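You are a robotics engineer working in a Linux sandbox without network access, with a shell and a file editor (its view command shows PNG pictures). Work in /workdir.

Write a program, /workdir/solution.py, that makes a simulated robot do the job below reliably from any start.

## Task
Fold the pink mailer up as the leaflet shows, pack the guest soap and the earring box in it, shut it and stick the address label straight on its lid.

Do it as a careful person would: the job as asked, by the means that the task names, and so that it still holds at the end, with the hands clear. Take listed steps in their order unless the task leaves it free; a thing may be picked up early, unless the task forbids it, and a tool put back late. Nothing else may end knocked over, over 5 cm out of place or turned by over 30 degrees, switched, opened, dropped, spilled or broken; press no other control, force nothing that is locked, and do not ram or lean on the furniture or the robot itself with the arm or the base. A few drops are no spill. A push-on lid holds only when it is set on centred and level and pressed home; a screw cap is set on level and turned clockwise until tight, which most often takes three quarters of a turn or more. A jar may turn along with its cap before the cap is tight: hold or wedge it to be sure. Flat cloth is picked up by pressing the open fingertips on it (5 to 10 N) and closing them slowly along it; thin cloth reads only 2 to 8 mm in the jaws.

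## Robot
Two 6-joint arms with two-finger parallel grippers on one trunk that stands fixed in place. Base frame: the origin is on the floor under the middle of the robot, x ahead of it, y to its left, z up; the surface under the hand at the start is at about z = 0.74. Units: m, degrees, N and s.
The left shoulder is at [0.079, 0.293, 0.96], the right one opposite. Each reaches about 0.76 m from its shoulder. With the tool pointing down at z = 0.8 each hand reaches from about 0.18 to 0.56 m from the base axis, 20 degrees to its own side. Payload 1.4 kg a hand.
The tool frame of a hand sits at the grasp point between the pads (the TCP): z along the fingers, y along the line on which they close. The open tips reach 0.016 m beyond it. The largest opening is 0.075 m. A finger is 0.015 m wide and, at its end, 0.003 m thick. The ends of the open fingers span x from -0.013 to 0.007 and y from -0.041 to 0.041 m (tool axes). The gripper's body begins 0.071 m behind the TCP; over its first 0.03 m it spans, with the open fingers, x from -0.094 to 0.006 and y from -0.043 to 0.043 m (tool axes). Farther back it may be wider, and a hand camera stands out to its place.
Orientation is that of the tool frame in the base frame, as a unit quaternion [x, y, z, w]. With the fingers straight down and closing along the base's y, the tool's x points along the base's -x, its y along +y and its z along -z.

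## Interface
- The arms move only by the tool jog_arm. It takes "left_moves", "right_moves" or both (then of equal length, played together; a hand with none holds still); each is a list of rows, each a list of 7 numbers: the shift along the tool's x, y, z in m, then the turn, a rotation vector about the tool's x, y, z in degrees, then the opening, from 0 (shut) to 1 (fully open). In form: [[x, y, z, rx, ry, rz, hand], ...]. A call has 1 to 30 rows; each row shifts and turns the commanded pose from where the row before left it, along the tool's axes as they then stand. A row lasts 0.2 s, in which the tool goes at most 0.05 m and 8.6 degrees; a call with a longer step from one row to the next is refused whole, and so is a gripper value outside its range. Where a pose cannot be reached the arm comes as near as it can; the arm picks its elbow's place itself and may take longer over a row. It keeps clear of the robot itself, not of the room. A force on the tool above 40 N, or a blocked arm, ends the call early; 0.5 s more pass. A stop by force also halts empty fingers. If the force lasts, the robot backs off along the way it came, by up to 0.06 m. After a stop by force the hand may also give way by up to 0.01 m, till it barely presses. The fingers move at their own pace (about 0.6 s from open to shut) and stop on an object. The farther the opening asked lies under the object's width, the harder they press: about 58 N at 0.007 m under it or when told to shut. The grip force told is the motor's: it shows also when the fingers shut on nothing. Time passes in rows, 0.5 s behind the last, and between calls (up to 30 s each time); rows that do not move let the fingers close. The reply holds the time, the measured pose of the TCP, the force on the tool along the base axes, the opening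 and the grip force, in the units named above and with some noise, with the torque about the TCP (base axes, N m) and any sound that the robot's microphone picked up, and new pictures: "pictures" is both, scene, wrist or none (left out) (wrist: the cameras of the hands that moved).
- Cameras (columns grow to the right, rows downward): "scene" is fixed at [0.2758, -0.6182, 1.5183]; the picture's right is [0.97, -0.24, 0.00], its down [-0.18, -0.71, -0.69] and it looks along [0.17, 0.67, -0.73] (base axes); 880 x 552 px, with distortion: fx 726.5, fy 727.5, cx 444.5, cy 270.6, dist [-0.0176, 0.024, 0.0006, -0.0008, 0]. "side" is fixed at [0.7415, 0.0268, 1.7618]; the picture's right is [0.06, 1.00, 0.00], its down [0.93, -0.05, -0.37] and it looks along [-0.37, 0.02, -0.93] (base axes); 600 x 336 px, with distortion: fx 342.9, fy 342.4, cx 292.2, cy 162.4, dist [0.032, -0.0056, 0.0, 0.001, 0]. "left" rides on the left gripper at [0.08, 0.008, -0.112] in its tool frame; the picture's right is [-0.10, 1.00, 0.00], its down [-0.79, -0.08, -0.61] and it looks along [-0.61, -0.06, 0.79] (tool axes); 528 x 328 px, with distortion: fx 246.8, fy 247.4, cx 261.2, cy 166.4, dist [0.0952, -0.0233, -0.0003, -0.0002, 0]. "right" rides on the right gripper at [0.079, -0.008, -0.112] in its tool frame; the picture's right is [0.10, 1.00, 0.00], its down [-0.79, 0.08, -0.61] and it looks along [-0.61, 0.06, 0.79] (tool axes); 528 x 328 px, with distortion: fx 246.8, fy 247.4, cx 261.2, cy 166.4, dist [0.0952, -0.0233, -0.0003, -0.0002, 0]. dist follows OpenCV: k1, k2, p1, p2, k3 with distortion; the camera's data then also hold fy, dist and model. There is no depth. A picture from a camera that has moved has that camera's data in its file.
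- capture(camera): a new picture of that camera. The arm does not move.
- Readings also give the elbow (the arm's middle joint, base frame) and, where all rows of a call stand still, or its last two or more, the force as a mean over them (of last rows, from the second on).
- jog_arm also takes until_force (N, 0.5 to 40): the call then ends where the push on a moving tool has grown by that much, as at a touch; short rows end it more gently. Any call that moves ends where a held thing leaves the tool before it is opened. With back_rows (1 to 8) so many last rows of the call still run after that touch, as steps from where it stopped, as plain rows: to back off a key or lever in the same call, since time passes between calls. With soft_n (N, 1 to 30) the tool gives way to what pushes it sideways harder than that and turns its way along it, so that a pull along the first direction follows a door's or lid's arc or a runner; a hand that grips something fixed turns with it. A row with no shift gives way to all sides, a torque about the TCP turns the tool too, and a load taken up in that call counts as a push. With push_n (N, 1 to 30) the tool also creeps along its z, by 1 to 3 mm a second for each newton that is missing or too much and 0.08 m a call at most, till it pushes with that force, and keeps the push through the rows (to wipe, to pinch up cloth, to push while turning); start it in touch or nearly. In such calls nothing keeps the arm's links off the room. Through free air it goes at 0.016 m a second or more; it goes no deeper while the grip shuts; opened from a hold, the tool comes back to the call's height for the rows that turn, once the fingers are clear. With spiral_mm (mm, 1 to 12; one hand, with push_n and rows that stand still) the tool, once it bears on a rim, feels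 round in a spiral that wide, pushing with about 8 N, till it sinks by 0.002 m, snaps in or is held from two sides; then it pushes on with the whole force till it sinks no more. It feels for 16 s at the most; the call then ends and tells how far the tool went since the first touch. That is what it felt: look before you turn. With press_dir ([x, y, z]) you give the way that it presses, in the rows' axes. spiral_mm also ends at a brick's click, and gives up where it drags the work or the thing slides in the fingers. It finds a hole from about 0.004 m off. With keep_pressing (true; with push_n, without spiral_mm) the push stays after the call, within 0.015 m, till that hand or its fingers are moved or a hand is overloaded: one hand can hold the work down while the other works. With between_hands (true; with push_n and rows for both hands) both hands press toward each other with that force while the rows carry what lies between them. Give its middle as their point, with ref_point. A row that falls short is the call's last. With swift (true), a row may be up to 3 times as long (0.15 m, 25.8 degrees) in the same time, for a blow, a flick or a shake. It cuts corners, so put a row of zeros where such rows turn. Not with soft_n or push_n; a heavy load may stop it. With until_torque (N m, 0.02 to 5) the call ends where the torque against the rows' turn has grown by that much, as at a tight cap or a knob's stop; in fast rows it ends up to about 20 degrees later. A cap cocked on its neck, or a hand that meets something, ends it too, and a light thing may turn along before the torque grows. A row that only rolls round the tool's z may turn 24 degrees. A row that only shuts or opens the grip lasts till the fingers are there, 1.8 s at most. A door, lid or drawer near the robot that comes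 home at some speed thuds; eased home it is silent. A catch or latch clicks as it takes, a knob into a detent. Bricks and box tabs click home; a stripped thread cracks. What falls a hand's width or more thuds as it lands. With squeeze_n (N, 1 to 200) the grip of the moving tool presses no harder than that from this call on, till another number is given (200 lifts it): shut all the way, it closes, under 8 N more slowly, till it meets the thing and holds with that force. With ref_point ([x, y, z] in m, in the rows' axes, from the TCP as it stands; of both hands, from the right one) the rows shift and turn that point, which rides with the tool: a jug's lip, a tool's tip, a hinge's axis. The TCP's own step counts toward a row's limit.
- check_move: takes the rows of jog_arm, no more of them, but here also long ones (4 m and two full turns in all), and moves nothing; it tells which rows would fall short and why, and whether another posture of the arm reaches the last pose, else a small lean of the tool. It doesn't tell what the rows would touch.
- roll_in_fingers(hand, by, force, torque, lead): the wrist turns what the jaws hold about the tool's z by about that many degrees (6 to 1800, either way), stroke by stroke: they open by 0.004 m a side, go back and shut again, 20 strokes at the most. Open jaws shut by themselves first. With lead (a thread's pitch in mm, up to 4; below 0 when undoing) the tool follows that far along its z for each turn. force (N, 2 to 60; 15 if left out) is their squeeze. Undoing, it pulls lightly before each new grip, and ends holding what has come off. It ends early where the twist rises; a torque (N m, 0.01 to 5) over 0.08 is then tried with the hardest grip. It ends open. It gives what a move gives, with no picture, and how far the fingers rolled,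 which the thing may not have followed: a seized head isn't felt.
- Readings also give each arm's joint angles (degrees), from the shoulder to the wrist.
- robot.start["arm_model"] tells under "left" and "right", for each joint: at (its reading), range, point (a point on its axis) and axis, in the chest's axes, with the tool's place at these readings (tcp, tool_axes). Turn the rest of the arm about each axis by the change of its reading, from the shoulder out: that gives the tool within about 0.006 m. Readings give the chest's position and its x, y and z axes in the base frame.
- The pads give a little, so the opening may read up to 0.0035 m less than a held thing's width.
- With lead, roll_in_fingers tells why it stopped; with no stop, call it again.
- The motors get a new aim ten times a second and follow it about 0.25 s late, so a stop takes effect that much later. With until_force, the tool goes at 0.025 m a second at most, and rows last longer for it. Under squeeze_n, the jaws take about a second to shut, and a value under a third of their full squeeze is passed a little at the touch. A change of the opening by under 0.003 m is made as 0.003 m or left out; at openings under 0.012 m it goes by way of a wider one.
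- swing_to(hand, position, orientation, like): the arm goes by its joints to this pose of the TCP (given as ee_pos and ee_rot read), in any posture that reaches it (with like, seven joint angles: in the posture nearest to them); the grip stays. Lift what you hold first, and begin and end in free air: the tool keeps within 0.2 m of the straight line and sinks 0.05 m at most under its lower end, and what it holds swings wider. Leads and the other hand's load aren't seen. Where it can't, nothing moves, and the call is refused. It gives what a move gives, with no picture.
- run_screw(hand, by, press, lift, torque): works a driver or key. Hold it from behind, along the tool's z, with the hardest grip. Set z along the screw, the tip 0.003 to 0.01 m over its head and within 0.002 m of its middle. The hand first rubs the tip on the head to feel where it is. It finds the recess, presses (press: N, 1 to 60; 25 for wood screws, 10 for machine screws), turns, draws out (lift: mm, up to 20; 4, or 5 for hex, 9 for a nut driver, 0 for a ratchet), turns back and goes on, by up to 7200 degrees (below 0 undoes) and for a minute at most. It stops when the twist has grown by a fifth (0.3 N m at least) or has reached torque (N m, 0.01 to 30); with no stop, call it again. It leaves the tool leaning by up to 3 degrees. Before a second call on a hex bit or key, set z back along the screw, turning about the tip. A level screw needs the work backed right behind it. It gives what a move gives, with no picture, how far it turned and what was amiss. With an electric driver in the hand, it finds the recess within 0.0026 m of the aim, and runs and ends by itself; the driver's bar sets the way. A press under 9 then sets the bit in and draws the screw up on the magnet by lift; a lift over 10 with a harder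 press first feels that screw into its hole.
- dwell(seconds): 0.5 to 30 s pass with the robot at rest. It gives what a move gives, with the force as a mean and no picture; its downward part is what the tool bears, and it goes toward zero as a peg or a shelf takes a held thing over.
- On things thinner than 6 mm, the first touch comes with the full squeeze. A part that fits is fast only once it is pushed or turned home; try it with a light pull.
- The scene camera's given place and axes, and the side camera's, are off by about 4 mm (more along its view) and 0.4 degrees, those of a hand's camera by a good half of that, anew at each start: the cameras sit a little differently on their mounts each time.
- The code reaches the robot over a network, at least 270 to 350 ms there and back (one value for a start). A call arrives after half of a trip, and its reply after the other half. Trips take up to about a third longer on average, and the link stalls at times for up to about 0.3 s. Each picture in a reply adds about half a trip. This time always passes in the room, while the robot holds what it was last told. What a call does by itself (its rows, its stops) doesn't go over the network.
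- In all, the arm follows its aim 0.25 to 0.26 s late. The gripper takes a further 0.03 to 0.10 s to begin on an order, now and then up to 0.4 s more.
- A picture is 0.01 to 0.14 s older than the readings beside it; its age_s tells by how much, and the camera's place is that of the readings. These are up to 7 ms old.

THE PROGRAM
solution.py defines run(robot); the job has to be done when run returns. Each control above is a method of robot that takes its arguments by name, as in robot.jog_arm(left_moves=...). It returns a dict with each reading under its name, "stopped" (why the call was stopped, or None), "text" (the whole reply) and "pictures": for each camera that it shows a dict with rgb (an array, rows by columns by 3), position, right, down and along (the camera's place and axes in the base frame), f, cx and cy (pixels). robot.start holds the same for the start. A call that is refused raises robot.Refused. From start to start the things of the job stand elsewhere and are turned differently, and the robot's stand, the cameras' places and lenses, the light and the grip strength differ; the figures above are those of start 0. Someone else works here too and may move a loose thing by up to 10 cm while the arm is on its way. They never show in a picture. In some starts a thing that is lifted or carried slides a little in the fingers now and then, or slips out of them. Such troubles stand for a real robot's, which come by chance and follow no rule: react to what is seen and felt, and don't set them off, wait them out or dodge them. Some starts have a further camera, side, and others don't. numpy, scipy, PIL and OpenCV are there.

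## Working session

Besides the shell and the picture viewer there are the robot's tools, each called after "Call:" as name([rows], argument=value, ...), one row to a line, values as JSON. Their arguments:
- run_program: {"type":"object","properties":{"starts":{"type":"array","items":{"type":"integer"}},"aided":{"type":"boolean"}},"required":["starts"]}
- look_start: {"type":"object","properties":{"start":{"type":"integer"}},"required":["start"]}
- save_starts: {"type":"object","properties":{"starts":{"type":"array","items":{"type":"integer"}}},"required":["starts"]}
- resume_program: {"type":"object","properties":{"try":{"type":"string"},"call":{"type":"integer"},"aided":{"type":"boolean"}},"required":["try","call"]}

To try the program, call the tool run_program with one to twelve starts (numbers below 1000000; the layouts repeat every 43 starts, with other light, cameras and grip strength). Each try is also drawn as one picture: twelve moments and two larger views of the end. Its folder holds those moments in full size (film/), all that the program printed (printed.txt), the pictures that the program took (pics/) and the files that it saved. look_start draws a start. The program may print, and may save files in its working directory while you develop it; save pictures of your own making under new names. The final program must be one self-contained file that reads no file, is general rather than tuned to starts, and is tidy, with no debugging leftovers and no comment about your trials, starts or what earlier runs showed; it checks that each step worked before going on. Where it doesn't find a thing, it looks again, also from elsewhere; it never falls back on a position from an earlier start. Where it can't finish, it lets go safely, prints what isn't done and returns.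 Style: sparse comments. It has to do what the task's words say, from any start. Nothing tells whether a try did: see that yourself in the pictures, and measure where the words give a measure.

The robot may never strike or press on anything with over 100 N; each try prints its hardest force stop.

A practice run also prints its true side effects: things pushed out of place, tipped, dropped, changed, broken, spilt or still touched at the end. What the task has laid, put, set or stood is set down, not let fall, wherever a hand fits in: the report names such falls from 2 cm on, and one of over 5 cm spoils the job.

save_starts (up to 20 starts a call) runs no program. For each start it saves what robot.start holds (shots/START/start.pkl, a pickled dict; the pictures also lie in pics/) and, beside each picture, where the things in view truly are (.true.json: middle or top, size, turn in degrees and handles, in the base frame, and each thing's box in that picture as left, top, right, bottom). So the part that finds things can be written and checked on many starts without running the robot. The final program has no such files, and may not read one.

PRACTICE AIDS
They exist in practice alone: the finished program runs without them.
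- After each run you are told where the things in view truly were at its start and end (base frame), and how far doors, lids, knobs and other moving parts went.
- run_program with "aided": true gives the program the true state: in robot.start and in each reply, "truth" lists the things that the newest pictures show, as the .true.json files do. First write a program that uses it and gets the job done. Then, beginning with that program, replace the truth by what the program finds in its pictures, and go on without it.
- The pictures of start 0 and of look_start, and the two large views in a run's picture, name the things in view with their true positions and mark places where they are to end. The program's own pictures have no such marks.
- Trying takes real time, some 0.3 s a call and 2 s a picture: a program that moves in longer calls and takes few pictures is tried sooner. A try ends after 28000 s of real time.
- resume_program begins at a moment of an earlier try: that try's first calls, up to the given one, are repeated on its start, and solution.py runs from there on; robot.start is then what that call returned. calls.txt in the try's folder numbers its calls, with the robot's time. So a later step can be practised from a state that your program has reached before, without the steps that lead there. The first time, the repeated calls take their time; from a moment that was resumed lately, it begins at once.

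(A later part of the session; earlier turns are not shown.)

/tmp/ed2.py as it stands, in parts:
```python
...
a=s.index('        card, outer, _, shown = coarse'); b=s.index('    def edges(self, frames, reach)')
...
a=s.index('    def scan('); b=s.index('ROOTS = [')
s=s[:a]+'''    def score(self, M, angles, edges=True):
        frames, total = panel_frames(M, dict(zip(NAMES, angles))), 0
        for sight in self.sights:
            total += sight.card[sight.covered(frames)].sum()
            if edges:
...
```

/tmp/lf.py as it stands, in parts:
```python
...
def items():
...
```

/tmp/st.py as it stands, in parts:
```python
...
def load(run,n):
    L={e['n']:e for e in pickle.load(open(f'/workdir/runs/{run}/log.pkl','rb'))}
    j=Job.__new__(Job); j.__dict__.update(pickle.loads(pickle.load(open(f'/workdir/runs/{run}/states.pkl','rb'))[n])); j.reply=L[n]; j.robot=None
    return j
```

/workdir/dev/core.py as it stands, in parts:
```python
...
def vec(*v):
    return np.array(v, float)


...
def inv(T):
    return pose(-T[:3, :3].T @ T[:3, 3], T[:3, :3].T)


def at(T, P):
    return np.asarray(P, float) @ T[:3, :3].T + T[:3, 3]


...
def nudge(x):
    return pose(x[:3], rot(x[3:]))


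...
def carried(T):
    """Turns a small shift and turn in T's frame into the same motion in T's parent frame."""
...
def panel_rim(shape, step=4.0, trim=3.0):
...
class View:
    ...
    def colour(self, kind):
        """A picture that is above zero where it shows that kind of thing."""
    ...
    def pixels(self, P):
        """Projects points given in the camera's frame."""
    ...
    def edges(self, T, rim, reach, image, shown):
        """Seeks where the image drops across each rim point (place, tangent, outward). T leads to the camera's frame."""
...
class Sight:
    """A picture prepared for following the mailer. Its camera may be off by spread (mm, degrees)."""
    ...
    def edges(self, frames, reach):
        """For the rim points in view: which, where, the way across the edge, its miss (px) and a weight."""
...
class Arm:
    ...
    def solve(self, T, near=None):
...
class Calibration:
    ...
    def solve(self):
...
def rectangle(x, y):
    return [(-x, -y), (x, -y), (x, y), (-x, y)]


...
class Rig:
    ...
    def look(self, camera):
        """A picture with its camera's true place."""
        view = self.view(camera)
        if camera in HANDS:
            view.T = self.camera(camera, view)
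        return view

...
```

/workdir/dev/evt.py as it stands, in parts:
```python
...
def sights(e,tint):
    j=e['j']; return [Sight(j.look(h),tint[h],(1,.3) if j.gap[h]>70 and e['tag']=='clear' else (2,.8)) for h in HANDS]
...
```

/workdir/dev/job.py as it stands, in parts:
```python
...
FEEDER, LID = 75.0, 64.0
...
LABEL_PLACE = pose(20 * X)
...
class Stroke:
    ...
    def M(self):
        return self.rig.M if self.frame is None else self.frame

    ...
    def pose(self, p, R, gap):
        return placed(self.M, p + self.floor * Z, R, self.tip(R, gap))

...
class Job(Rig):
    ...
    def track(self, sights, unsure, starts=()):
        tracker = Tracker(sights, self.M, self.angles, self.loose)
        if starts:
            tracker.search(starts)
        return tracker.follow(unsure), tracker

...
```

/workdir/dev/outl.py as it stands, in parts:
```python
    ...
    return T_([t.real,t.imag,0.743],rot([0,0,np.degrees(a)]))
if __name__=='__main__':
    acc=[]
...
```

```bash
cd /workdir; grep -n "^class \|^def \|    def " dev/core.py; sed -n '/^class View/,/^def table_grid/p' dev/core.py | head -190
```

```text
22:class Trouble(Exception):
26:class Unreachable(Trouble):
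30:class Blocked(Trouble):
34:def vec(*v):
38:def unit(v):
42:def sin(a):
46:def cos(a):
50:def wrap(a, period=360.0):
54:def rot(v):
58:def rotvec(R):
62:def pose(p=(0, 0, 0), R=None):
70:def inv(T):
74:def at(T, P):
78:def about(point, v):
83:def nudge(x):
87:def offset(T):
91:def blend(A, B, s):
96:def flat_pose(x, y, yaw):
100:def yaw_of(T):
104:def climb(score, P, steps, turn):
116:def carried(T):
127:def make_panels():
128:    def mirrored(half):
131:    def strip(a, b, ya, yb):
159:def panel_poses(angles):
167:def panel_rim(shape, step=4.0, trim=3.0):
176:def blank_outline():
182:def make_atlas():
189:def lineage(name):
203:def panel_frames(M, angles):
207:def eyes(frames):
213:def depths(frames, panels, rays):
222:def first_hit(frames, rays):
238:class View:
241:    def __init__(self, picture, tint=CARD_TINT):
256:    def colour(self, kind):
275:    def marks(self, kind):
280:    def covered(self, corners):
284:    def pixels(self, P):
295:    def project(self, P):
298:    def sample(self, image, u):
301:    def from_above(self, image, grid):
305:    def edges(self, T, rim, reach, image, shown):
323:    def fit(self, T, rim, reaches, spread, fingers=False):
341:def trial_angles(name):
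347:class Sight:
350:    def __init__(self, view, spread):
362:    def covered(self, frames):
365:    def edges(self, frames, reach):
403:class Tracker:
406:    def __init__(self, sights, M, angles, loose):
414:    def frames(self):
417:    def hinges(self, frames):
421:    def refine(self, reaches):
454:    def score(self, M, angles, edges=True):
463:    def search(self, starts):
468:    def rethink(self, name):
479:    def follow(self, unsure):
492:def finger_rim():
507:class Arm:
511:    def __init__(self, model, chest):
521:    def chain(self, q):
529:    def forward(self, q):
532:    def guess(self, T):
539:    def solve(self, T, near=None):
551:    def joints_for(self, T, near=None, margin=0.5):
558:    def joints_near(self, T, near, tip):
560:        def miss(q):
573:    def room(self, q):
580:    def hull(self, q):
588:    def strain(self, q, force, tip, moment):
593:    def truly(self, q, reading):
597:class Calibration:
600:    def __init__(self, arms):
605:    def new_place(self, M, spread):
609:    def add_fingers(self, hand, view, reading):
616:    def add(self, hand, q, given, T, info):
622:    def solve(self):
664:def table_grid(centre, half, cell, height):
670:def rectangle(x, y):
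674:def evidence(view, kind, grid, height=0):
680:def match(seen, grid, shapes, yaws, border=20):
699:def find_block(views, kind, size, base, centre, half, yaws=range(0, 180, 10)):
709:    def overlap(P):
719:def table_edge(views):
727:def match_blank(view, grid, yaws):
733:def facing(point, body):
740:def leaning(*tilts):
745:def placed(M, p, R, tip=TIP):
749:class Rig:
750:    def __init__(self, robot):
763:    def reading(self, hand):
767:    def joints(self, hand):
770:    def width(self, hand):
773:    def tool(self, hand):
776:    def command(self, hand, T, force=(0, 0, 0), tip=TIP, moment=(0, 0, 0)):
784:    def reaches(self, hand, *poses, room=5, margin=3, elbow=0):
796:    def balls(self, hand, T):
799:    def apart(self, left, right):
804:    def eased(self, hand, T, most=40):
814:    def plumb(self, hand, T):
821:    def play(self, paths, gaps=None, rest=0, pictures="none", load=None, **options):
861:    def settle(self):
873:    def line(self, hand, commands, step=35.0, turn=8.0, start=None):
882:    def route(self, hand, poses, step=35.0, turn=8.0, start=None):
885:    def swing(self, hand, T, start=None):
903:    def rise(self, hand, height, step=30.0):
912:    def cross(self, hand, T, height, step=30.0, start=None):
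918:    def view(self, camera):
924:    def balance(self, camera, M):
934:    def look(self, camera):
941:    def camera(self, hand, view):
class View:
    """A picture, with its colours taken relative to the flat card's (tint)."""

    def __init__(self, picture, tint=CARD_TINT):
        self.rgb = np.ascontiguousarray(picture["rgb"])
        axes = np.stack([picture["right"], picture["down"], picture["along"]], 1)
        self.T = pose(1000 * np.asarray(picture["position"]), Rotation.from_matrix(axes).as_matrix())
        self.focal = vec(picture["f"], picture.get("fy", picture["f"]))
        self.centre = vec(picture["cx"], picture["cy"])
        self.dist = list(picture.get("dist", [0.0] * 5))
        self.log = np.log(cv2.GaussianBlur(self.rgb.astype(np.float32), (0, 0), 0.7) + 12) - np.float32(tint)
        self.light, green, blue = cv2.split(self.log)
        self.red, self.pink = self.light - green, blue - green
        self.magenta = self.red + 0.55 * self.pink + 0.15
        self.card = np.where(self.rgb[..., 0] > 247, np.maximum(self.magenta, self.pink + 0.12), self.magenta)
        self.shown = np.clip(np.maximum((self.light + 0.85) / 0.2, self.card / 0.05 - 0.6), 0, 1) * (self.rgb[..., 1] < 244)
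        self.heeded = np.ones(self.shown.shape, np.float32)

    def colour(self, kind):
        """A picture that is above zero where it shows that kind of thing."""
        if kind == "card":
            return self.card
        if kind == "wood":
            return np.minimum(0.09 - abs(self.red + 0.12), -0.23 - self.pink)
        white = np.minimum(self.pink + 0.19, self.red + 0.42)
        if kind == "paper":
            return np.minimum(white, self.light + 0.75)
        if kind == "earring box":
            image = np.minimum(-0.33 - self.magenta, self.pink + 0.27)
        elif kind == "guest soap":
            glaring = np.minimum((self.rgb[..., 1] - np.float32(248.5)) / 50, -0.09 - self.pink)
            yellow = np.where(self.rgb[..., 0] > 248, glaring, np.minimum(-0.245 - self.magenta, -0.22 - self.pink))
            image = np.maximum(-0.455 - self.pink, yellow)
        else:
            image = np.minimum(np.minimum(white, -0.06 - self.magenta), self.light + 0.45)
        return cv2.morphologyEx(image, cv2.MORPH_CLOSE, np.ones((7, 7), np.uint8))

    def marks(self, kind):
        """+1 on that kind of thing, -1 on anything else, 0 where it is too dark or bright to tell."""
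        feeder = (kind == "label") & (self.pink - self.red > 0.26) & (self.light < -0.3)
        return np.where(self.colour(kind) > 0, 1, -np.maximum(self.shown, feeder)).astype(np.float32) * self.heeded

    def covered(self, corners):
        """1 inside the picture of a convex shape, 0 round it."""
        return cv2.fillConvexPoly(np.zeros_like(self.heeded), self.project(corners).astype(np.int32), 1)

    def pixels(self, P):
        """Projects points given in the camera's frame."""
        z = np.maximum(P[..., 2], 1e-3)
        x, y = P[..., 0] / z, P[..., 1] / z
        k1, k2, p1, p2, k3 = self.dist
        r2 = np.minimum(x * x + y * y, 2.2)
        g = 1 + r2 * (k1 + r2 * (k2 + r2 * k3))
        u = np.stack([x * g + 2 * p1 * x * y + p2 * (r2 + 2 * x * x),
                      y * g + 2 * p2 * x * y + p1 * (r2 + 2 * y * y)], -1)
        return np.clip(u * self.focal + self.centre, -1e4, 1e4)

    def project(self, P):
        return self.pixels(at(inv(self.T), P))

    def sample(self, image, u):
        return map_coordinates(image, [u[..., 1], u[..., 0]], order=1, cval=np.nan)

    def from_above(self, image, grid):
        u = self.project(grid).astype(np.float32)
        return cv2.remap(image, u[..., 0], u[..., 1], cv2.INTER_LINEAR, borderValue=(np.nan,) * 4)

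    def edges(self, T, rim, reach, image, shown):
        """Seeks where the image drops across each rim point (place, tangent, outward). T leads to the camera's frame."""
        Q = at(T, rim[:, 0])
        u = self.pixels(Q)
        n = (self.pixels(at(T, rim[:, 0] + rim[:, 1])) - u)[:, ::-1] * (1, -1)
        n *= np.sign(((self.pixels(at(T, rim[:, 0] + rim[:, 2])) - u) * n).sum(1))[:, None]
        n /= np.linalg.norm(n, axis=1)[:, None] + 1e-9
        s = np.arange(-reach - 2, reach + 2.01, 0.5)
        line = u[:, None] + n[:, None] * s[:, None]
        level, shown = self.sample(image, line), self.sample(shown, line)
        drop = np.nan_to_num((level[:, :-8] - level[:, 8:]) * np.minimum(shown[:, :-8], shown[:, 8:]))
        peak = drop.max(1)
        near = abs(np.arange(drop.shape[1]) - drop.argmax(1)[:, None]) < 7
        w = np.clip(drop - 0.6 * peak[:, None], 0, None) * near
        miss = w @ s[4:-4] / (w.sum(1) + 1e-9)
        slope = np.stack([((self.pixels(at(nudge(e * 0.05), Q)) - u) * n).sum(1) / 0.05 for e in np.eye(6)], 1)
        return miss, slope, (peak > 0.15) & (abs(miss) < reach - 0.6)

    def fit(self, T, rim, reaches, spread, fingers=False):
        """Refines T. Returns it, its information matrix in the camera's frame and the points that agree."""
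        image, shown = self.card, self.shown
        if fingers:
            image, shown = -0.62 * np.exp(np.minimum(self.log.mean(2), -0.1)), np.ones_like(shown)
        prior, T0 = np.diag(1 / np.asarray(spread, float) ** 2), T
        for reach in reaches:
            miss, slope, found = self.edges(T, rim, reach, image, shown)
            gone = offset(T @ inv(T0))
            x = np.zeros(6)
            for _ in range(6):
                w = found / (1 + ((miss - slope @ x) / max(reach / 5, 0.5)) ** 2) / max(reach / 4, 1) ** 2
                info = slope.T @ (slope * w[:, None])
                x = np.linalg.solve(info + prior, slope.T @ (w * miss) - prior @ gone)
            T = nudge(x) @ T
        return T, info, found & (abs(miss - slope @ x) < 1.2)


def trial_angles(name):
    if name in ("base", "back", "lid"):
        return np.arange(-12 * (name == "lid"), 36 if name == "base" else 97, 4)
    return np.arange(-49 * ("front ear" in name) - 84 * ("wing" in name), 120, 7)


class Sight:
    """A picture prepared for following the mailer. Its camera may be off by spread (mm, degrees)."""

    def __init__(self, view, spread):
        self.view, self.T, self.spread = view, view.T, np.repeat(spread, 3)
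        self.near = view.T[2, 3] < TABLE + 500
        outer = (view.red - view.pink + 0.12 * view.light) / 0.15
        self.layers = cv2.merge([np.clip(view.card / 0.12, -1, 1), outer, view.light / 0.3, view.shown])
        cell = 6
        coarse = cv2.blur(self.layers, (3, 3))[cell // 2::cell, cell // 2::cell]
        u = np.stack(np.meshgrid(*(np.arange(n) * cell + cell // 2 for n in coarse.shape[1::-1])), -1)
        rays = cv2.undistortPoints(((u - view.centre) / view.focal).reshape(-1, 1, 2), np.eye(3), np.array(view.dist))[:, 0]
        card, _, _, shown = coarse.reshape(-1, 4).T
        self.rays, self.card = np.c_[rays, np.ones(len(rays))][shown > 0.8], card[shown > 0.8]

    def covered(self, frames):
        return first_hit(inv(self.T) @ frames, self.rays) >= 0

    def edges(self, frames, reach):
        """For the rim points in view: which, where, the way across the edge, its miss (px) and a weight."""
        frames = inv(self.T) @ frames
        F = frames[RIM_PANEL]
        rim = RIM.copy()
        rim[:, 0, 2] = eyes(frames)[1][RIM_PANEL]
        Q, along, outward = (rim @ F[:, :3, :3].swapaxes(1, 2)).swapaxes(0, 1)
        Q = Q + F[:, :3, 3]
        across = np.cross(along, Q)
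        across /= np.linalg.norm(across, axis=1)[:, None]
        slant = (across * outward).sum(1)
        across *= np.sign(slant)[:, None]
        u = self.view.pixels(Q)
        k = np.flatnonzero((abs(slant) > 0.2) & (Q[:, 2] > 40) & (abs(u - self.view.centre) < self.view.centre - 3).all(1))
        inside, outside = first_hit(frames, np.r_[Q[k] - 2 * outward[k], Q[k] + 5 * across[k]]).reshape(2, -1)
        alike = (outside >= 0) & ((frames[outside, :3, 2] * F[k, :3, 2]).sum(1) > 0.85)
        keep = (inside == RIM_PANEL[k]) & ~alike
        k, free = k[keep], outside[keep] < 0
        if not len(k):
            return k, Q[k], Q[k], np.zeros(0), np.zeros(0), 0
        Q, u = Q[k], u[k]
        scale = np.linalg.norm(Q, axis=1)[:, None] / self.view.focal[0]
        s = np.arange(-reach - 2.0, reach + 2.1)
        line = (u[:, None] + (self.view.pixels(Q + across[k] * scale) - u)[:, None] * s[:, None]).astype(np.float32)
        profile = cv2.remap(self.layers, line[..., 0], line[..., 1], cv2.INTER_LINEAR)
        inner, outer = (profile[:, :-4] + profile[:, 1:-3]) / 2, (profile[:, 3:-1] + profile[:, 4:]) / 2
        step = inner - outer
        strength = np.maximum(step[..., 0] / 1.5, ~free[:, None] * np.tanh(np.hypot(step[..., 1], step[..., 2])) * 0.8)
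        strength *= (inner[..., 0] > 0) * np.minimum(inner[..., 3], outer[..., 3])
        s = s[2:-2]
        best = (strength * (1 - 0.4 * abs(s) / reach)).argmax(1)
        peak = strength[np.arange(len(k)), best]
        w = np.clip(strength - 0.6 * peak[:, None], 0, None) * (abs(s - s[best, None]) < 3)
        miss = w @ s / (w.sum(1) + 1e-9)
        weight = np.clip(2.5 * peak - 0.6, 0, 1) * (abs(miss) < reach - 0.5)
        return k, Q, across[k] / scale, miss, weight, profile[..., 3].min(1).sum()


class Tracker:
    """Fits the mailer's place and the angles of its creases, of which only the loose ones give much, to pictures."""

    def __init__(self, sights, M, angles, loose):
        self.sights, self.M, self.M0 = sights, M, M
        self.angles = np.array([angles[name] for name in NAMES], float)
        self.expected = self.angles.copy()
        self.leeway = np.array([8 if name in loose else 1.2 for name in NAMES])
        for sight in sights:
            sight.T = sight.view.T

    def frames(self):
        return panel_frames(self.M, dict(zip(NAMES, self.angles)))

    def hinges(self, frames):
        points, axes = (frames[:, :3, :3] @ HINGES.swapaxes(1, 2)).transpose(2, 0, 1)
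        return points + frames[:, :3, 3], axes

    def refine(self, reaches):
        n = 3 + len(NAMES)
        sigma = np.concatenate([(12, 12, 4), self.leeway] + [sight.spread for sight in self.sights])
        for reach in reaches:
            frames, rows, misses, weights = self.frames(), [], [], []
            points, axes = self.hinges(frames)
            for i, sight in enumerate(self.sights):
```

```bash
cd /workdir; cat /tmp/held.py; cat /tmp/all.sh; cat /tmp/rep.py; cat /tmp/lab.py; cat dev/sol_hybrid.py
```

```text
import sys,pickle; sys.path.insert(0,'/workdir/dev')
from first import *
ims=[]
for c in pickle.load(open('/workdir/out/held.pkl','rb')):
    j=Job.__new__(Job); j.__dict__.update(pickle.loads(c['state'])); j.reply=c['reply']
    R=j.label_axes; v=j.look('left')
    if c['run'] in sys.argv[1:]:
        im=v.rgb[...,::-1].copy(); cv2.putText(im,f"{c['run']} t{c['lab']['tilt']}",(4,14),0,.5,(0,255,255),1); ims.append(im)
cv2.imwrite('/workdir/out/a.png',np.vstack([np.hstack(ims[i:i+3]) for i in range(0,len(ims),3)]))
cd /workdir; export OMP_NUM_THREADS=1
for n in "$@"; do python3 dev/dry.py $n > /tmp/dry_$n.txt 2>&1; done
import re,sys
for n in range(43):
    L=open(f'/tmp/d_start{n}/log.txt').read().split('\n'); o=open(f'/tmp/dry_{n}.txt').read().split('\n'); tag={l.split()[0]:l.split()[2] for l in L if re.match(r'\d+ \d+s \S',l)}
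    out=[]; seen={}
    for l in o:
        m=re.match(r"call (\d+) clearance \((-?\d+), '(\w+)', '(\w+)'",l)
        if m: k=tag.get(m.group(1),'?').split(':')[0]; seen[k]=min(seen.get(k,(99,)),(int(m.group(2)),m.group(3)[:9]+m.group(4)[:4]))
        elif l.startswith('SHORT'): seen['SHORT '+tag.get(l.split()[1],'?')]=(0,'')
        elif 'Error' in l: out.append(l[:100])
    out+=[f'{k}{v[0]}{v[1]}' for k,v in seen.items()]+sorted(set(l[8:130] for l in L if l.startswith('TROUBLE')))
    if out or not any('labelled' in l for l in L): print(n,o[-2].split()[-1],*out)
import sys,glob,re,pickle,numpy as np
sys.path.insert(0,'/workdir/dev')
from first import *
for d in sorted(sum([glob.glob(f'/workdir/runs/{a}*') for a in sys.argv[1:]],[])):
    S=pickle.load(open(d+'/states.pkl','rb')); out=[]; M=None; head=''; seen=set()
    L=pickle.load(open(d+'/log.pkl','rb'))
    first=next((e['n'] for e in L if e['tag'].startswith('lay_label')),None)
    if first is None: continue
    for e in L:
        T={t['name']:t for t in e.get('truth') or []}; M=T.get('pink mailer',M)
        if e['n']<=first or not e['tag'].startswith(('lay_label','watch','smooth')) or 'address label' not in T or 'right_moves' not in e['kw'] and not e['tag'].startswith('smooth'): continue
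        P=lambda t:pose(1000*np.array(t['centre']),rot(Z*t['yaw']))
        D=inv(P(M))@P(T['address label']); j=Job.__new__(Job); j.__dict__.update(pickle.loads(S[e['n']])); j.reply=e
        s=f"({D[0,3]-20:.0f},{D[1,3]:.0f},{wrap(yaw_of(D),180):.0f})"
        if j.label_axes is not None:
            R=j.label_axes; tip=at(inv(j.M@LABEL_PLACE)@j.tool('right'),TIP); miss=tip-label_tab(R)-(4,2,0)
            dm=offset(inv(j.M)@j.bias@flat_pose(*P(M)[:2,3],M['yaw'])) if hasattr(j,'bias') else np.zeros(6)
            head=f"z{np.round(R[:,2],1)} x{R[0,0]:.0f}"; s+=f"tip{miss[0]:.0f},{miss[1]:.0f}"
        out.append(s)
    print(d[-3:],head,f'Merr{dm[0]:.0f},{dm[1]:.0f}',' '.join(out[:5]+out[-1:]),flush=True)
import sys; sys.path.insert(0,'/workdir/dev')
from first import *
class J(Dev,Job): FORCE=('shut','label'); HELP=False
def run(robot): runjob(robot,J,script)
```

```bash
cd /workdir; python3 - <<'E'
import sys,pickle; sys.path.insert(0,'/workdir/dev')
from first import *
C=pickle.load(open('out/held.pkl','rb'))
for c in C: print(c['run'], {k:v for k,v in c.items() if k not in('state','reply','run')})
E
python3 /tmp/held.py $(python3 - <<'E'
import pickle,sys
sys.path.insert(0,'/workdir/dev')
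C=pickle.load(open('/workdir/out/held.pkl','rb'))
print(*[c['run'] for c in C][:6])
E
); sed -n 695,718p dev/core.py; sed -n 915,945p dev/core.py
```

```text
259 {'M': {'name': 'pink mailer', 'centre': [0.453, -0.015, 0.741], 'size': [0.186, 0.103, 0.003], 'yaw': -77.0, 'tilt': 0, 'foot_top_z': [0.74, 0.743]}, 'lab': {'name': 'address label', 'centre': [0.458, -0.034, 0.808], 'size': [0.09, 0.066, 0.0], 'yaw': -77.0, 'tilt': 3, 'foot_top_z': [0.802, 0.814]}, 'now': (np.float64(-0.36221349736121056), np.float64(0.5977802913927803), np.float64(66.99999999999989), np.float64(0.0)), 'final': (np.float64(-0.36221349736122477), np.float64(0.5977802913927803), np.float64(0.0))}
260 {'M': {'name': 'pink mailer', 'centre': [0.418, 0.004, 0.741], 'size': [0.186, 0.103, 0.003], 'yaw': -41.0, 'tilt': 0, 'foot_top_z': [0.74, 0.743]}, 'lab': {'name': 'address label', 'centre': [0.435, -0.007, 0.812], 'size': [0.09, 0.066, 0.0], 'yaw': -41.0, 'tilt': 11, 'foot_top_z': [0.803, 0.821]}, 'now': (np.float64(0.046712182682711045), np.float64(2.851198110388168), np.float64(71.0), np.float64(0.0)), 'final': (np.float64(1.3588302406637354), np.float64(1.3417789499426362), np.float64(0.0))}
261 {'M': {'name': 'pink mailer', 'centre': [0.445, 0.106, 0.741], 'size': [0.186, 0.103, 0.003], 'yaw': -91.0, 'tilt': 0, 'foot_top_z': [0.74, 0.743]}, 'lab': {'name': 'address label', 'centre': [0.44, 0.083, 0.811], 'size': [0.09, 0.066, 0.0], 'yaw': -92.0, 'tilt': 10, 'foot_top_z': [0.803, 0.819]}, 'now': (np.float64(3.0837590207834182), np.float64(-4.597833127724414), np.float64(70.0), np.float64(-1.0)), 'final': (np.float64(3.1186638336579904), np.float64(-6.5975285180372225), np.float64(-1.0))}
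266 {'M': {'name': 'pink mailer', 'centre': [0.484, 0.003, 0.741], 'size': [0.186, 0.103, 0.003], 'yaw': -54.0, 'tilt': 0, 'foot_top_z': [0.74, 0.743]}, 'lab': {'name': 'address label', 'centre': [0.491, -0.017, 0.818], 'size': [0.09, 0.066, 0.0], 'yaw': -58.0, 'tilt': 24, 'foot_top_z': [0.803, 0.833]}, 'now': (np.float64(0.29483665354626964), np.float64(-6.092586085224866), np.float64(77.0), np.float64(-4.0)), 'final': (np.float64(0.5919783695836713), np.float64(-12.488812066269531), np.float64(-3.0))}
267 {'M': {'name': 'pink mailer', 'centre': [0.431, 0.006, 0.741], 'size': [0.186, 0.103, 0.003], 'yaw': -32.0, 'tilt': 0, 'foot_top_z': [0.74, 0.743]}, 'lab': {'name': 'address label', 'centre': [0.448, -0.003, 0.811], 'size': [0.09, 0.066, 0.0], 'yaw': -32.0, 'tilt': 9, 'foot_top_z': [0.803, 0.819]}, 'now': (np.float64(-0.8139089872419731), np.float64(1.3761946265566394), np.float64(70.0), np.float64(0.0)), 'final': (np.float64(0.24592954122442734), np.float64(-0.3199015657561972), np.float64(0.0))}
268 {'M': {'name': 'pink mailer', 'centre': [0.416, 0.011, 0.741], 'size': [0.186, 0.103, 0.003], 'yaw': -29.0, 'tilt': 0, 'foot_top_z': [0.74, 0.743]}, 'lab': {'name': 'address label', 'centre': [0.434, 0.0, 0.81], 'size': [0.09, 0.066, 0.0], 'yaw': -29.0, 'tilt': 8, 'foot_top_z': [0.803, 0.817]}, 'now': (np.float64(1.076060551218859), np.float64(-0.8942436140993095), np.float64(69.0), np.float64(0.0)), 'final': (np.float64(2.920299498850909), np.float64(-2.1586734081317616), np.float64(0.0))}
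272 {'M': {'name': 'pink mailer', 'centre': [0.422, 0.009, 0.741], 'size': [0.186, 0.103, 0.003], 'yaw': -39.0, 'tilt': 0, 'foot_top_z': [0.74, 0.743]}, 'lab': {'name': 'address label', 'centre': [0.439, -0.002, 0.81], 'size': [0.09, 0.066, 0.0], 'yaw': -39.0, 'tilt': 7, 'foot_top_z': [0.803, 0.817]}, 'now': (np.float64(0.13400564631672296), np.float64(2.1498410718205605), np.float64(69.0), np.float64(0.0)), 'final': (np.float64(0.7633260373665394), np.float64(1.3726951103635656), np.float64(0.0))}
276 {'M': {'name': 'pink mailer', 'centre': [0.455, 0.014, 0.741], 'size': [0.186, 0.103, 0.003], 'yaw': -88.0, 'tilt': 0, 'foot_top_z': [0.74, 0.743]}, 'lab': {'name': 'address label', 'centre': [0.466, -0.008, 0.808], 'size': [0.09, 0.066, 0.0], 'yaw': -86.0, 'tilt': 3, 'foot_top_z': [0.803, 0.813]}, 'now': (np.float64(2.3704926581476187), np.float64(10.225510169755069), np.float64(67.0), np.float64(1.9999999999999858)), 'final': (np.float64(2.335593161445118), np.float64(9.226119342735956), np.float64(1.9999999999999858))}
281 {'M': {'name': 'pink mailer', 'centre': [0.414, 0.007, 0.741], 'size': [0.186, 0.103, 0.003], 'yaw': -42.0, 'tilt': 0, 'foot_top_z': [0.74, 0.743]}, 'lab': {'name': 'address label', 'centre': [0.427, -0.004, 0.812], 'size': [0.09, 0.066, 0.0], 'yaw': -42.0, 'tilt': 11, 'foot_top_z': [0.803, 0.82]}, 'now': (np.float64(-2.978680598846438), np.float64(0.524104802413774), np.float64(71.0), np.float64(0.0)), 'final': (np.float64(-2.383564211606142), np.float64(-1.631315454899834), np.float64(0.0))}
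288 {'M': {'name': 'pink mailer', 'centre': [0.426, -0.005, 0.741], 'size': [0.186, 0.103, 0.003], 'yaw': -29.0, 'tilt': 0, 'foot_top_z': [0.74, 0.743]}, 'lab': {'name': 'address label', 'centre': [0.446, -0.013, 0.811], 'size': [0.09, 0.066, 0.0], 'yaw': -29.0, 'tilt': 9, 'foot_top_z': [0.803, 0.818]}, 'now': (np.float64(1.370871104758578), np.float64(2.6992347478115732), np.float64(70.0), np.float64(0.0)), 'final': (np.float64(1.8556807250049019), np.float64(1.824615040672171), np.float64(0.0))}
348 {'M': {'name': 'pink mailer', 'centre': [0.45, 0.04, 0.741], 'size': [0.186, 0.103, 0.003], 'yaw': -90.0, 'tilt': 0, 'foot_top_z': [0.74, 0.743]}, 'lab': {'name': 'address label', 'centre': [0.45, 0.015, 0.81], 'size': [0.09, 0.066, 0.0], 'yaw': -89.0, 'tilt': 8, 'foot_top_z': [0.803, 0.817]}, 'now': (np.float64(5.0), np.float64(0.0), np.float64(69.0), np.float64(1.0)), 'final': (np.float64(4.978739972472496), np.float64(-1.436157856088471), np.float64(0.0))}
349 {'M': {'name': 'pink mailer', 'centre': [0.457, 0.089, 0.741], 'size': [0.186, 0.103, 0.003], 'yaw': -90.0, 'tilt': 0, 'foot_top_z': [0.74, 0.743]}, 'lab': {'name': 'address label', 'centre': [0.458, 0.069, 0.809], 'size': [0.09, 0.066, 0.0], 'yaw': -89.0, 'tilt': 5, 'foot_top_z': [0.803, 0.815]}, 'now': (np.float64(0.0), np.float64(1.0), np.float64(68.0), np.float64(1.0)), 'final': (np.float64(0.014406309565110575), np.float64(0.6507995664106829), np.float64(0.0))}
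350 {'M': {'name': 'pink mailer', 'centre': [0.414, 0.012, 0.741], 'size': [0.186, 0.103, 0.003], 'yaw': -40.0, 'tilt': 0, 'foot_top_z': [0.74, 0.743]}, 'lab': {'name': 'address label', 'centre': [0.425, -0.001, 0.81], 'size': [0.09, 0.066, 0.0], 'yaw': -40.0, 'tilt': 8, 'foot_top_z': [0.803, 0.818]}, 'now': (np.float64(-3.217272199766228), np.float64(-2.887914053994791), np.float64(69.0), np.float64(0.0)), 'final': (np.float64(-1.9316969803931556), np.float64(-4.4200029402327345), np.float64(0.0))}
351 {'M': {'name': 'pink mailer', 'centre': [0.429, 0.037, 0.741], 'size': [0.186, 0.103, 0.003], 'yaw': -96.0, 'tilt': 0, 'foot_top_z': [0.74, 0.743]}, 'lab': {'name': 'address label', 'centre': [0.423, 0.012, 0.813], 'size': [0.09, 0.066, 0.0], 'yaw': -96.0, 'tilt': 13, 'foot_top_z': [0.803, 0.823]}, 'now': (np.float64(5.490218163812756), np.float64(-3.3539197905183187), np.float64(72.0), np.float64(0.0)), 'final': (np.float64(4.809281658247443), np.float64(-6.442013939890785), np.float64(0.0))}
354 {'M': {'name': 'pink mailer', 'centre': [0.416, 0.014, 0.741], 'size': [0.186, 0.103, 0.003], 'yaw': -22.0, 'tilt': 0, 'foot_top_z': [0.74, 0.743]}, 'lab': {'name': 'address label', 'centre': [0.433, 0.009, 0.809], 'size': [0.09, 0.066, 0.0], 'yaw': -22.0, 'tilt': 5, 'foot_top_z': [0.803, 0.815]}, 'now': (np.float64(-2.364841505285085), np.float64(1.732392815236551), np.float64(68.0), np.float64(0.0)), 'final': (np.float64(-0.6884444638864124), np.float64(0.2526316995188722), np.float64(0.0))}
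355 {'M': {'name': 'pink mailer', 'centre': [0.406, 0.004, 0.741], 'size': [0.186, 0.103, 0.003], 'yaw': -24.0, 'tilt': 0, 'foot_top_z': [0.74, 0.743]}, 'lab': {'name': 'address label', 'centre': [0.434, 0.003, 0.809], 'size': [0.09, 0.066, 0.0], 'yaw': -23.0, 'tilt': 5, 'foot_top_z': [0.804, 0.815]}, 'now': (np.float64(5.986009457068633), np.float64(10.47508054847981), np.float64(68.0), np.float64(1.0)), 'final': (np.float64(5.479200642501894), np.float64(9.154798447761408), np.float64(0.0))}
356 {'M': {'name': 'pink mailer', 'centre': [0.421, 0.005, 0.741], 'size': [0.186, 0.103, 0.003], 'yaw': -55.0, 'tilt': 0, 'foot_top_z': [0.74, 0.743]}, 'lab': {'name': 'address label', 'centre': [0.434, -0.012, 0.815], 'size': [0.09, 0.066, 0.0], 'yaw': -54.0, 'tilt': 10, 'foot_top_z': [0.807, 0.823]}, 'now': (np.float64(1.3820784254764362), np.float64(0.898177157789064), np.float64(74.0), np.float64(1.0)), 'final': (np.float64(1.8841959222515356), np.float64(-1.4429029199874321), np.float64(0.0))}
357 {'M': {'name': 'pink mailer', 'centre': [0.44, 0.036, 0.741], 'size': [0.186, 0.103, 0.003], 'yaw': -93.0, 'tilt': 0, 'foot_top_z': [0.74, 0.743]}, 'lab': {'name': 'address label', 'centre': [0.43, 0.011, 0.813], 'size': [0.09, 0.066, 0.0], 'yaw': -91.0, 'tilt': 23, 'foot_top_z': [0.803, 0.824]}, 'now': (np.float64(5.489097931293784), np.float64(-8.677896441472171), np.float64(72.0), np.float64(2.0)), 'final': (np.float64(5.646105800022617), np.float64(-11.673785045735883), np.float64(0.0))}
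358 {'M': {'name': 'pink mailer', 'centre': [0.422, 0.006, 0.741], 'size': [0.186, 0.103, 0.003], 'yaw': -40.0, 'tilt': 0, 'foot_top_z': [0.74, 0.743]}, 'lab': {'name': 'address label', 'centre': [0.433, -0.006, 0.811], 'size': [0.09, 0.066, 0.0], 'yaw': -40.0, 'tilt': 11, 'foot_top_z': [0.803, 0.82]}, 'now': (np.float64(-3.860059809452821), np.float64(-2.1218696108758195), np.float64(70.0), np.float64(0.0)), 'final': (np.float64(-3.3405290331987203), np.float64(-4.296746106800299), np.float64(0.0))}
361 {'M': {'name': 'pink mailer', 'centre': [0.455, -0.011, 0.741], 'size': [0.186, 0.103, 0.003], 'yaw': -76.0, 'tilt': 0, 'foot_top_z': [0.74, 0.743]}, 'lab': {'name': 'address label', 'centre': [0.461, -0.031, 0.81], 'size': [0.09, 0.066, 0.0], 'yaw': -75.0, 'tilt': 8, 'foot_top_z': [0.803, 0.818]}, 'now': (np.float64(0.8574458991179483), np.float64(0.9833364456626441), np.float64(69.0), np.float64(1.0)), 'final': (np.float64(0.37360210791860027), np.float64(-0.9572550068893406), np.float64(1.0))}
363 {'M': {'name': 'pink mailer', 'centre': [0.422, 0.009, 0.741], 'size': [0.186, 0.103, 0.003], 'yaw': -25.0, 'tilt': 0, 'foot_top_z': [0.74, 0.743]}, 'lab': {'name': 'address label', 'centre': [0.442, 0.003, 0.81], 'size': [0.09, 0.066, 0.0], 'yaw': -25.0, 'tilt': 8, 'foot_top_z': [0.803, 0.818]}, 'now': (np.float64(0.6618653111772232), np.float64(3.014518512594094), np.float64(69.0), np.float64(0.0)), 'final': (np.float64(2.8360278834359747), np.float64(0.718213413224845), np.float64(0.0))}
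365 {'M': {'name': 'pink mailer', 'centre': [0.413, 0.014, 0.741], 'size': [0.186, 0.103, 0.003], 'yaw': -23.0, 'tilt': 0, 'foot_top_z': [0.74, 0.743]}, 'lab': {'name': 'address label', 'centre': [0.435, 0.003, 0.811], 'size': [0.09, 0.066, 0.0], 'yaw': -23.0, 'tilt': 10, 'foot_top_z': [0.803, 0.82]}, 'now': (np.float64(4.549149189335651), np.float64(-1.5294685612128092), np.float64(70.0), np.float64(0.0)), 'final': (np.float64(5.860385171277414), np.float64(-2.059242286175987), np.float64(0.0))}
            best = (score[j, i], flat_pose(*grid[j, i, :2], yaw))
    return best


def find_block(views, kind, size, base, centre, half, yaws=range(0, 180, 10)):
    """The score and pose of a block of that kind and size, standing at height base within half of centre."""
    grid, shape = table_grid(centre, half + 50, 4, base), rectangle(size[0] / 2, size[1] / 2)
    seen = np.array([evidence(view, kind, grid, size[2]) for view in views])
    seen = np.clip((seen + 0.5 * (seen > 0)).sum(0), -1, 1)
    seen[(grid[..., 0] > FAR) | (grid[..., 0] < NEAR)] = -1
    score, P = match(seen, grid, [shape], yaws, 10)
    corners = [(x, y, base + z) for x, y in shape for z in (0, size[2])]
    views = [(view, view.marks(kind)) for view in views if np.nan_to_num(view.sample(view.marks(kind), view.project(at(P, [Z * (base + size[2])])))) > 0]

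    def overlap(P):
        total = 0
        for view, marks in views:
            outline = cv2.convexHull(np.round(16 * view.project(at(P, corners))).astype(np.int32))
            total += marks[cv2.fillConvexPoly(np.zeros(marks.shape, np.uint8), outline, 1, shift=4) > 0].sum()
        return total

    return score, climb(overlap, P, (3, 1.5, 0.7), 1.5)


        path = self.swing(hand, above, start)
        return path if np.allclose(above, T) else path + self.route(hand, [T], step, start=path[-1])

    def view(self, camera):
        pictures = self.reply.setdefault("pictures", {})
        if camera not in pictures:
            pictures[camera] = self.robot.capture(camera=camera)["pictures"][camera]
        return View(pictures[camera], self.tints.get(camera, CARD_TINT))

    def balance(self, camera, M):
        """Learns a camera's tint from the blank at M and the table round it."""
        view, colours = self.look(camera), []
        for kind, beyond, shade in (("card", -15, 0), ("wood", 15, vec(-0.04, 0.08, -0.26))):
            u = view.project(at(M, OUTLINE[:, 0] + beyond * OUTLINE[:, 2]))
            u = u[(view.sample(view.colour(kind), u) > 0) & (view.sample(view.rgb[..., 0].astype(float), u) < 238)]
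            colours += list(np.stack([view.sample(view.log[..., i], u) for i in range(3)], 1) - shade)
        if len(colours) > 30:
            self.tints[camera] = self.tints.get(camera, CARD_TINT) + np.median(colours - np.mean(colours, 1)[:, None], 0)

    def look(self, camera):
        """A picture with its camera's true place."""
        view = self.view(camera)
        if camera in HANDS:
            view.T = self.camera(camera, view)
        return view

    def camera(self, hand, view):
        return self.arms[hand].truly(self.joints(hand), view.T) @ self.arms[hand].mount
```

View /workdir/out/a.png

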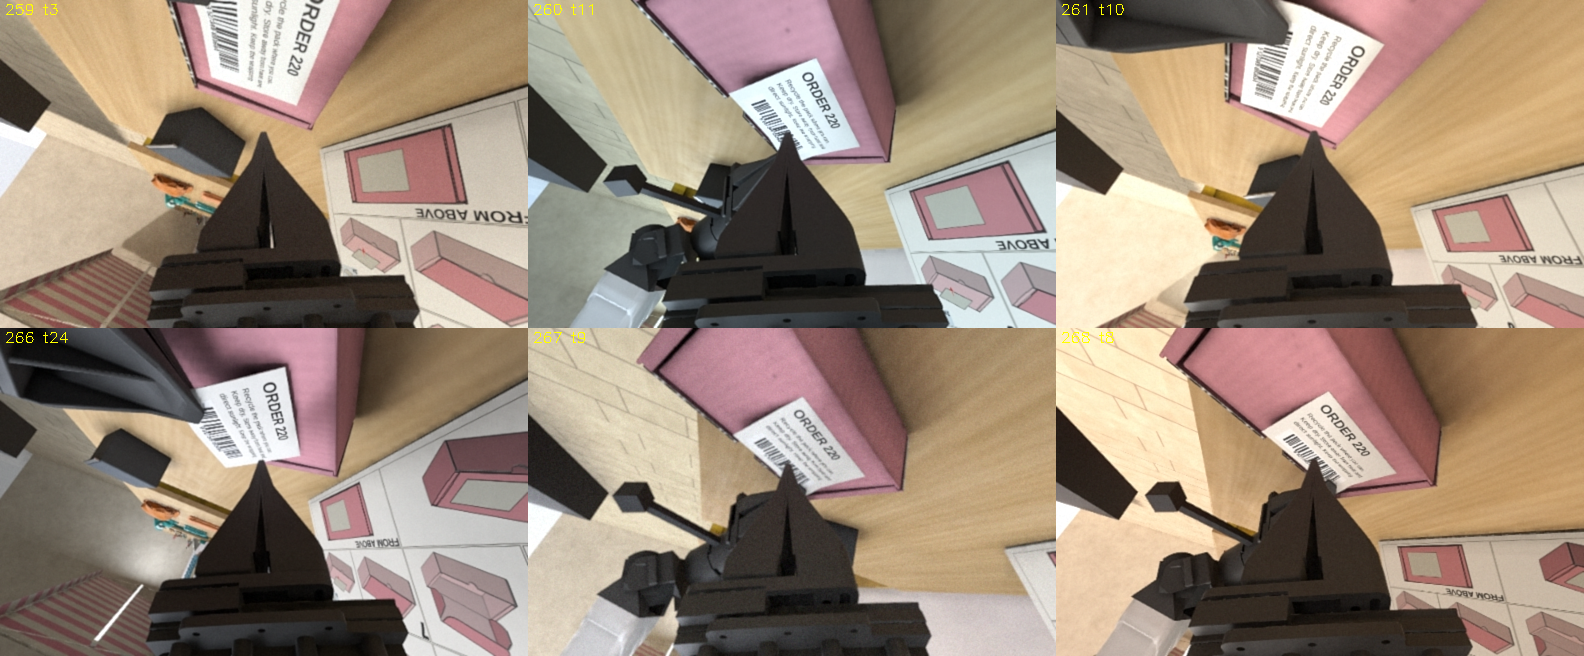

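```bash
cd /workdir; sed -n 80,114p dev/core.py; sed -n 165,175p dev/core.py; grep -n "\.fit(" dev/core.py dev/job.py; cat > /tmp/held2.py <<'E'
import sys,pickle; sys.path.insert(0,'/workdir/dev')
from first import *
RIML=panel_rim(rectangle(45,33)); RIML[:,0,2]=0
def held(j,height):
    view=j.look('left')
    sh,tr=j.track([Sight(view,(2,.8))],())
    F=inv(tr.sights[0].T)@tr.M@LABEL_PLACE@pose(Z*height)
    image=view.colour('label'); shown=np.clip((view.light+.85)/.2,0,1)
    x=np.zeros(6); prior=np.diag(1/vec(8,8,4,9,7,3)**2)
    for reach in (22,16,10,6,4,3):
        T=F@nudge(x)
        miss,slope,found=view.edges(T,RIML,reach,image,shown)
        slope=slope@carried(T)
        d=np.zeros(6)
        for _ in range(6):
            w=found/(1+((miss-slope@d)/max(reach/5,.8))**2)/max(reach/3,2)**2
            info=slope.T@(slope*w[:,None])
            d=np.linalg.solve(info+prior,slope.T@(w*miss)-prior@x)
        x=x+d
    good=found&(abs(miss-slope@d)<1.5)
    return x,good,F@nudge(x),sh,view,np.sqrt(np.diag(np.linalg.inv(info+prior)))
if __name__=='__main__':
  ims=[];E=[]
  for c in pickle.load(open('/workdir/out/held.pkl','rb')):
    j=Job.__new__(Job); j.__dict__.update(pickle.loads(c['state'])); j.reply=c['reply']
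    x,good,T,sh,view,sd=held(j,LID+7)
    print(c['run'],np.round(x,1),good.sum(),round(sh,2),np.round(sd[:3],1),'now',np.round(c['now']),'final',np.round(c['final'])); E.append((*(x[:2]-c['now'][:2]),*(x[:2]-c['final'][:2])))
    im=view.rgb[...,::-1].copy()
    for u,g in zip(view.pixels(at(T,RIML[:,0])),good): cv2.circle(im,tuple(int(round(a)) for a in u),1,(0,255,0) if g else (0,0,255),-1)
    cv2.putText(im[:220,100:430],c['run'],(4,14),0,.5,(0,255,255),1); ims.append(im[:220,100:430])
  print(np.mean(E,0).round(1),np.std(E,0).round(1))
  ims+= [ims[0]*0]*3
  cv2.imwrite('/workdir/out/a.png',np.vstack([np.hstack(ims[i:i+5]) for i in range(0,25,5)]))
E
sed -n 116,125p dev/core.py; OMP_NUM_THREADS=1 python3 /tmp/held2.py
```

```text
    return pose(point - R @ point, R)


def nudge(x):
    return pose(x[:3], rot(x[3:]))


def offset(T):
    return np.r_[T[:3, 3], rotvec(T[:3, :3])]


def blend(A, B, s):
    R = A[:3, :3] @ rot(s * rotvec(A[:3, :3].T @ B[:3, :3]))
    return pose(A[:3, 3] + s * (B[:3, 3] - A[:3, 3]), R)


def flat_pose(x, y, yaw):
    return pose((x, y, TABLE), rot((0, 0, yaw)))


def yaw_of(T):
    return np.degrees(np.arctan2(T[1, 0], T[0, 0]))


def climb(score, P, steps, turn):
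    """Shifts and turns a pose on the table, in ever smaller steps, while its score rises."""
    for step in steps:
        moves = [np.eye(4)] + [nudge(sign * step * e) for e in np.diag(vec(1, 1, 0, 0, 0, turn))[[0, 1, 5]] for sign in (1, -1)]
        for _ in range(6):
            best = np.argmax([score(P @ move) for move in moves])
            P = P @ moves[best]
            if not best:
                break
    return P



def panel_rim(shape, step=4.0, trim=3.0):
    P = np.c_[shape, np.full(len(shape), CARD)]
    rim = []
    for a, b in zip(P, np.roll(P, -1, 0)):
        t = unit(b - a)
        rim += [(a + t * s, t, np.cross(t, Z)) for s in np.arange(trim, np.linalg.norm(b - a) - trim + 1, step)]
    return np.array(rim)


dev/core.py:611:        T, info, good = view.fit(T0, FINGERS, (9, 5, 3), [2.3] * 3 + [0.3] * 3, fingers=True)
dev/job.py:185:        T, _, _ = view.fit(inv(view.T) @ M, OUTLINE, (12, 7, 4, 3), [30] * 3 + [2] * 3)
dev/job.py:201:        T, info, good = view.fit(inv(view.T) @ M, OUTLINE, reaches, [25] * 3 + [5] * 3)
def carried(T):
    """Turns a small shift and turn in T's frame into the same motion in T's parent frame."""
    R = T[:3, :3]
    A = np.zeros((6, 6))
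    A[:3, :3] = A[3:, 3:] = R
    A[:3, 3:] = np.cross(T[:3, 3], R.T).T * np.pi / 180
    return A


# ---------------------------------------------------------------- the blank
259 [-1.   0.7 -6.8 -1.6  0.9  0.5] 50 0.76 [2.7 0.2 1.1] now [-0.  1. 67.  0.] final [-0.  1.  0.]
260 [ -4.5   4.8   0.5 -11.    0.1  -0.1] 49 0.84 [1.5 0.8 1.6] now [ 0.  3. 71.  0.] final [1. 1. 0.]
261 [-2.7 -4.2  0.6 -9.4 -0.  -0.1] 56 0.83 [0.9 0.4 0.9] now [ 3. -5. 70. -1.] final [ 3. -7. -1.]
266 [ -2.3  -2.7   8.2 -23.4   2.5  -2.4] 59 0.71 [1.7 0.3 1.2] now [ 0. -6. 77. -4.] final [  1. -12.  -3.]
267 [-2.7  2.1 -1.7 -7.9  0.5 -0.4] 54 0.75 [1.5 1.4 1.8] now [-1.  1. 70.  0.] final [ 0. -0.  0.]
268 [-0.3  1.  -1.8 -5.7  0.9 -0.3] 55 0.74 [1.3 1.4 1.7] now [ 1. -1. 69.  0.] final [ 3. -2.  0.]
272 [-3.2  4.4 -2.3 -3.5 -1.   1.3] 49 0.83 [2.4 1.6 3. ] now [ 0.  2. 69.  0.] final [1. 1. 0.]
276 [ 6.6  9.  -9.8 -3.6  3.1 -0.4] 41 0.56 [1.6 0.5 1.7] now [ 2. 10. 67.  2.] final [2. 9. 2.]
281 [ -3.4   2.    0.8 -10.3   0.7  -1.8] 51 0.73 [1.7 1.  1.6] now [-3.  1. 71.  0.] final [-2. -2.  0.]
288 [-0.4  3.9 -3.2 -7.8  1.2 -0.2] 55 0.82 [1.4 1.3 1.8] now [ 1.  3. 70.  0.] final [2. 2. 0.]
348 [ 0.2 -0.6 -0.5 -6.5 -0.4  0.6] 46 0.81 [2.1 0.4 0.8] now [ 5.  0. 69.  1.] final [ 5. -1.  0.]
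349 [-6.2  0.1 -1.8 -2.7  0.5  0.6] 48 0.81 [2.  0.4 1. ] now [ 0.  1. 68.  1.] final [0. 1. 0.]
350 [-8.1 -0.2 -0.7 -7.4  0.1 -0.5] 51 0.72 [1.5 1.  1.7] now [-3. -3. 69.  0.] final [-2. -4.  0.]
351 [  1.4  -3.4   1.6 -11.9   0.3   0. ] 50 0.8 [1.2 0.4 1.3] now [ 5. -3. 72.  0.] final [ 5. -6.  0.]
354 [-4.2  3.1 -1.6 -6.6  2.1 -1. ] 53 0.84 [1.5 1.6 2.3] now [-2.  2. 68.  0.] final [-1.  0.  0.]
355 [ 5.6 10.8 -4.1 -3.6  1.1 -0.7] 67 0.85 [1.2 1.4 1.6] now [ 6. 10. 68.  1.] final [5. 9. 0.]
356 [-0.9 -0.5  3.2 -9.   0.1  0.2] 60 0.77 [1.5 0.5 1.3] now [ 1.  1. 74.  1.] final [ 2. -1.  0.]
357 [  0.7 -10.5  -0.6  -6.8  -1.8   1.1] 27 0.79 [5.5 1.4 3.5] now [ 5. -9. 72.  2.] final [  6. -12.   0.]
358 [ -9.8  -1.2   1.  -11.1   0.1   0.6] 61 0.86 [1.6 1.  1.7] now [-4. -2. 70.  0.] final [-3. -4.  0.]
361 [-3.2  0.1 -1.8 -6.7  0.2  0.5] 53 0.7 [1.4 0.2 1. ] now [ 1.  1. 69.  1.] final [ 0. -1.  1.]
363 [-0.3  4.  -1.5 -7.7  0.9 -0.2] 53 0.86 [1.7 1.4 2.4] now [ 1.  3. 69.  0.] final [3. 1. 0.]
365 [ 3.3  1.2 -0.3 -8.9  1.9 -1.4] 59 0.83 [1.5 1.4 1.8] now [ 5. -2. 70.  0.] final [ 6. -2.  0.]
[-2.7  0.7 -3.3  2.5] [2.4 1.4 2.4 2.1]
```

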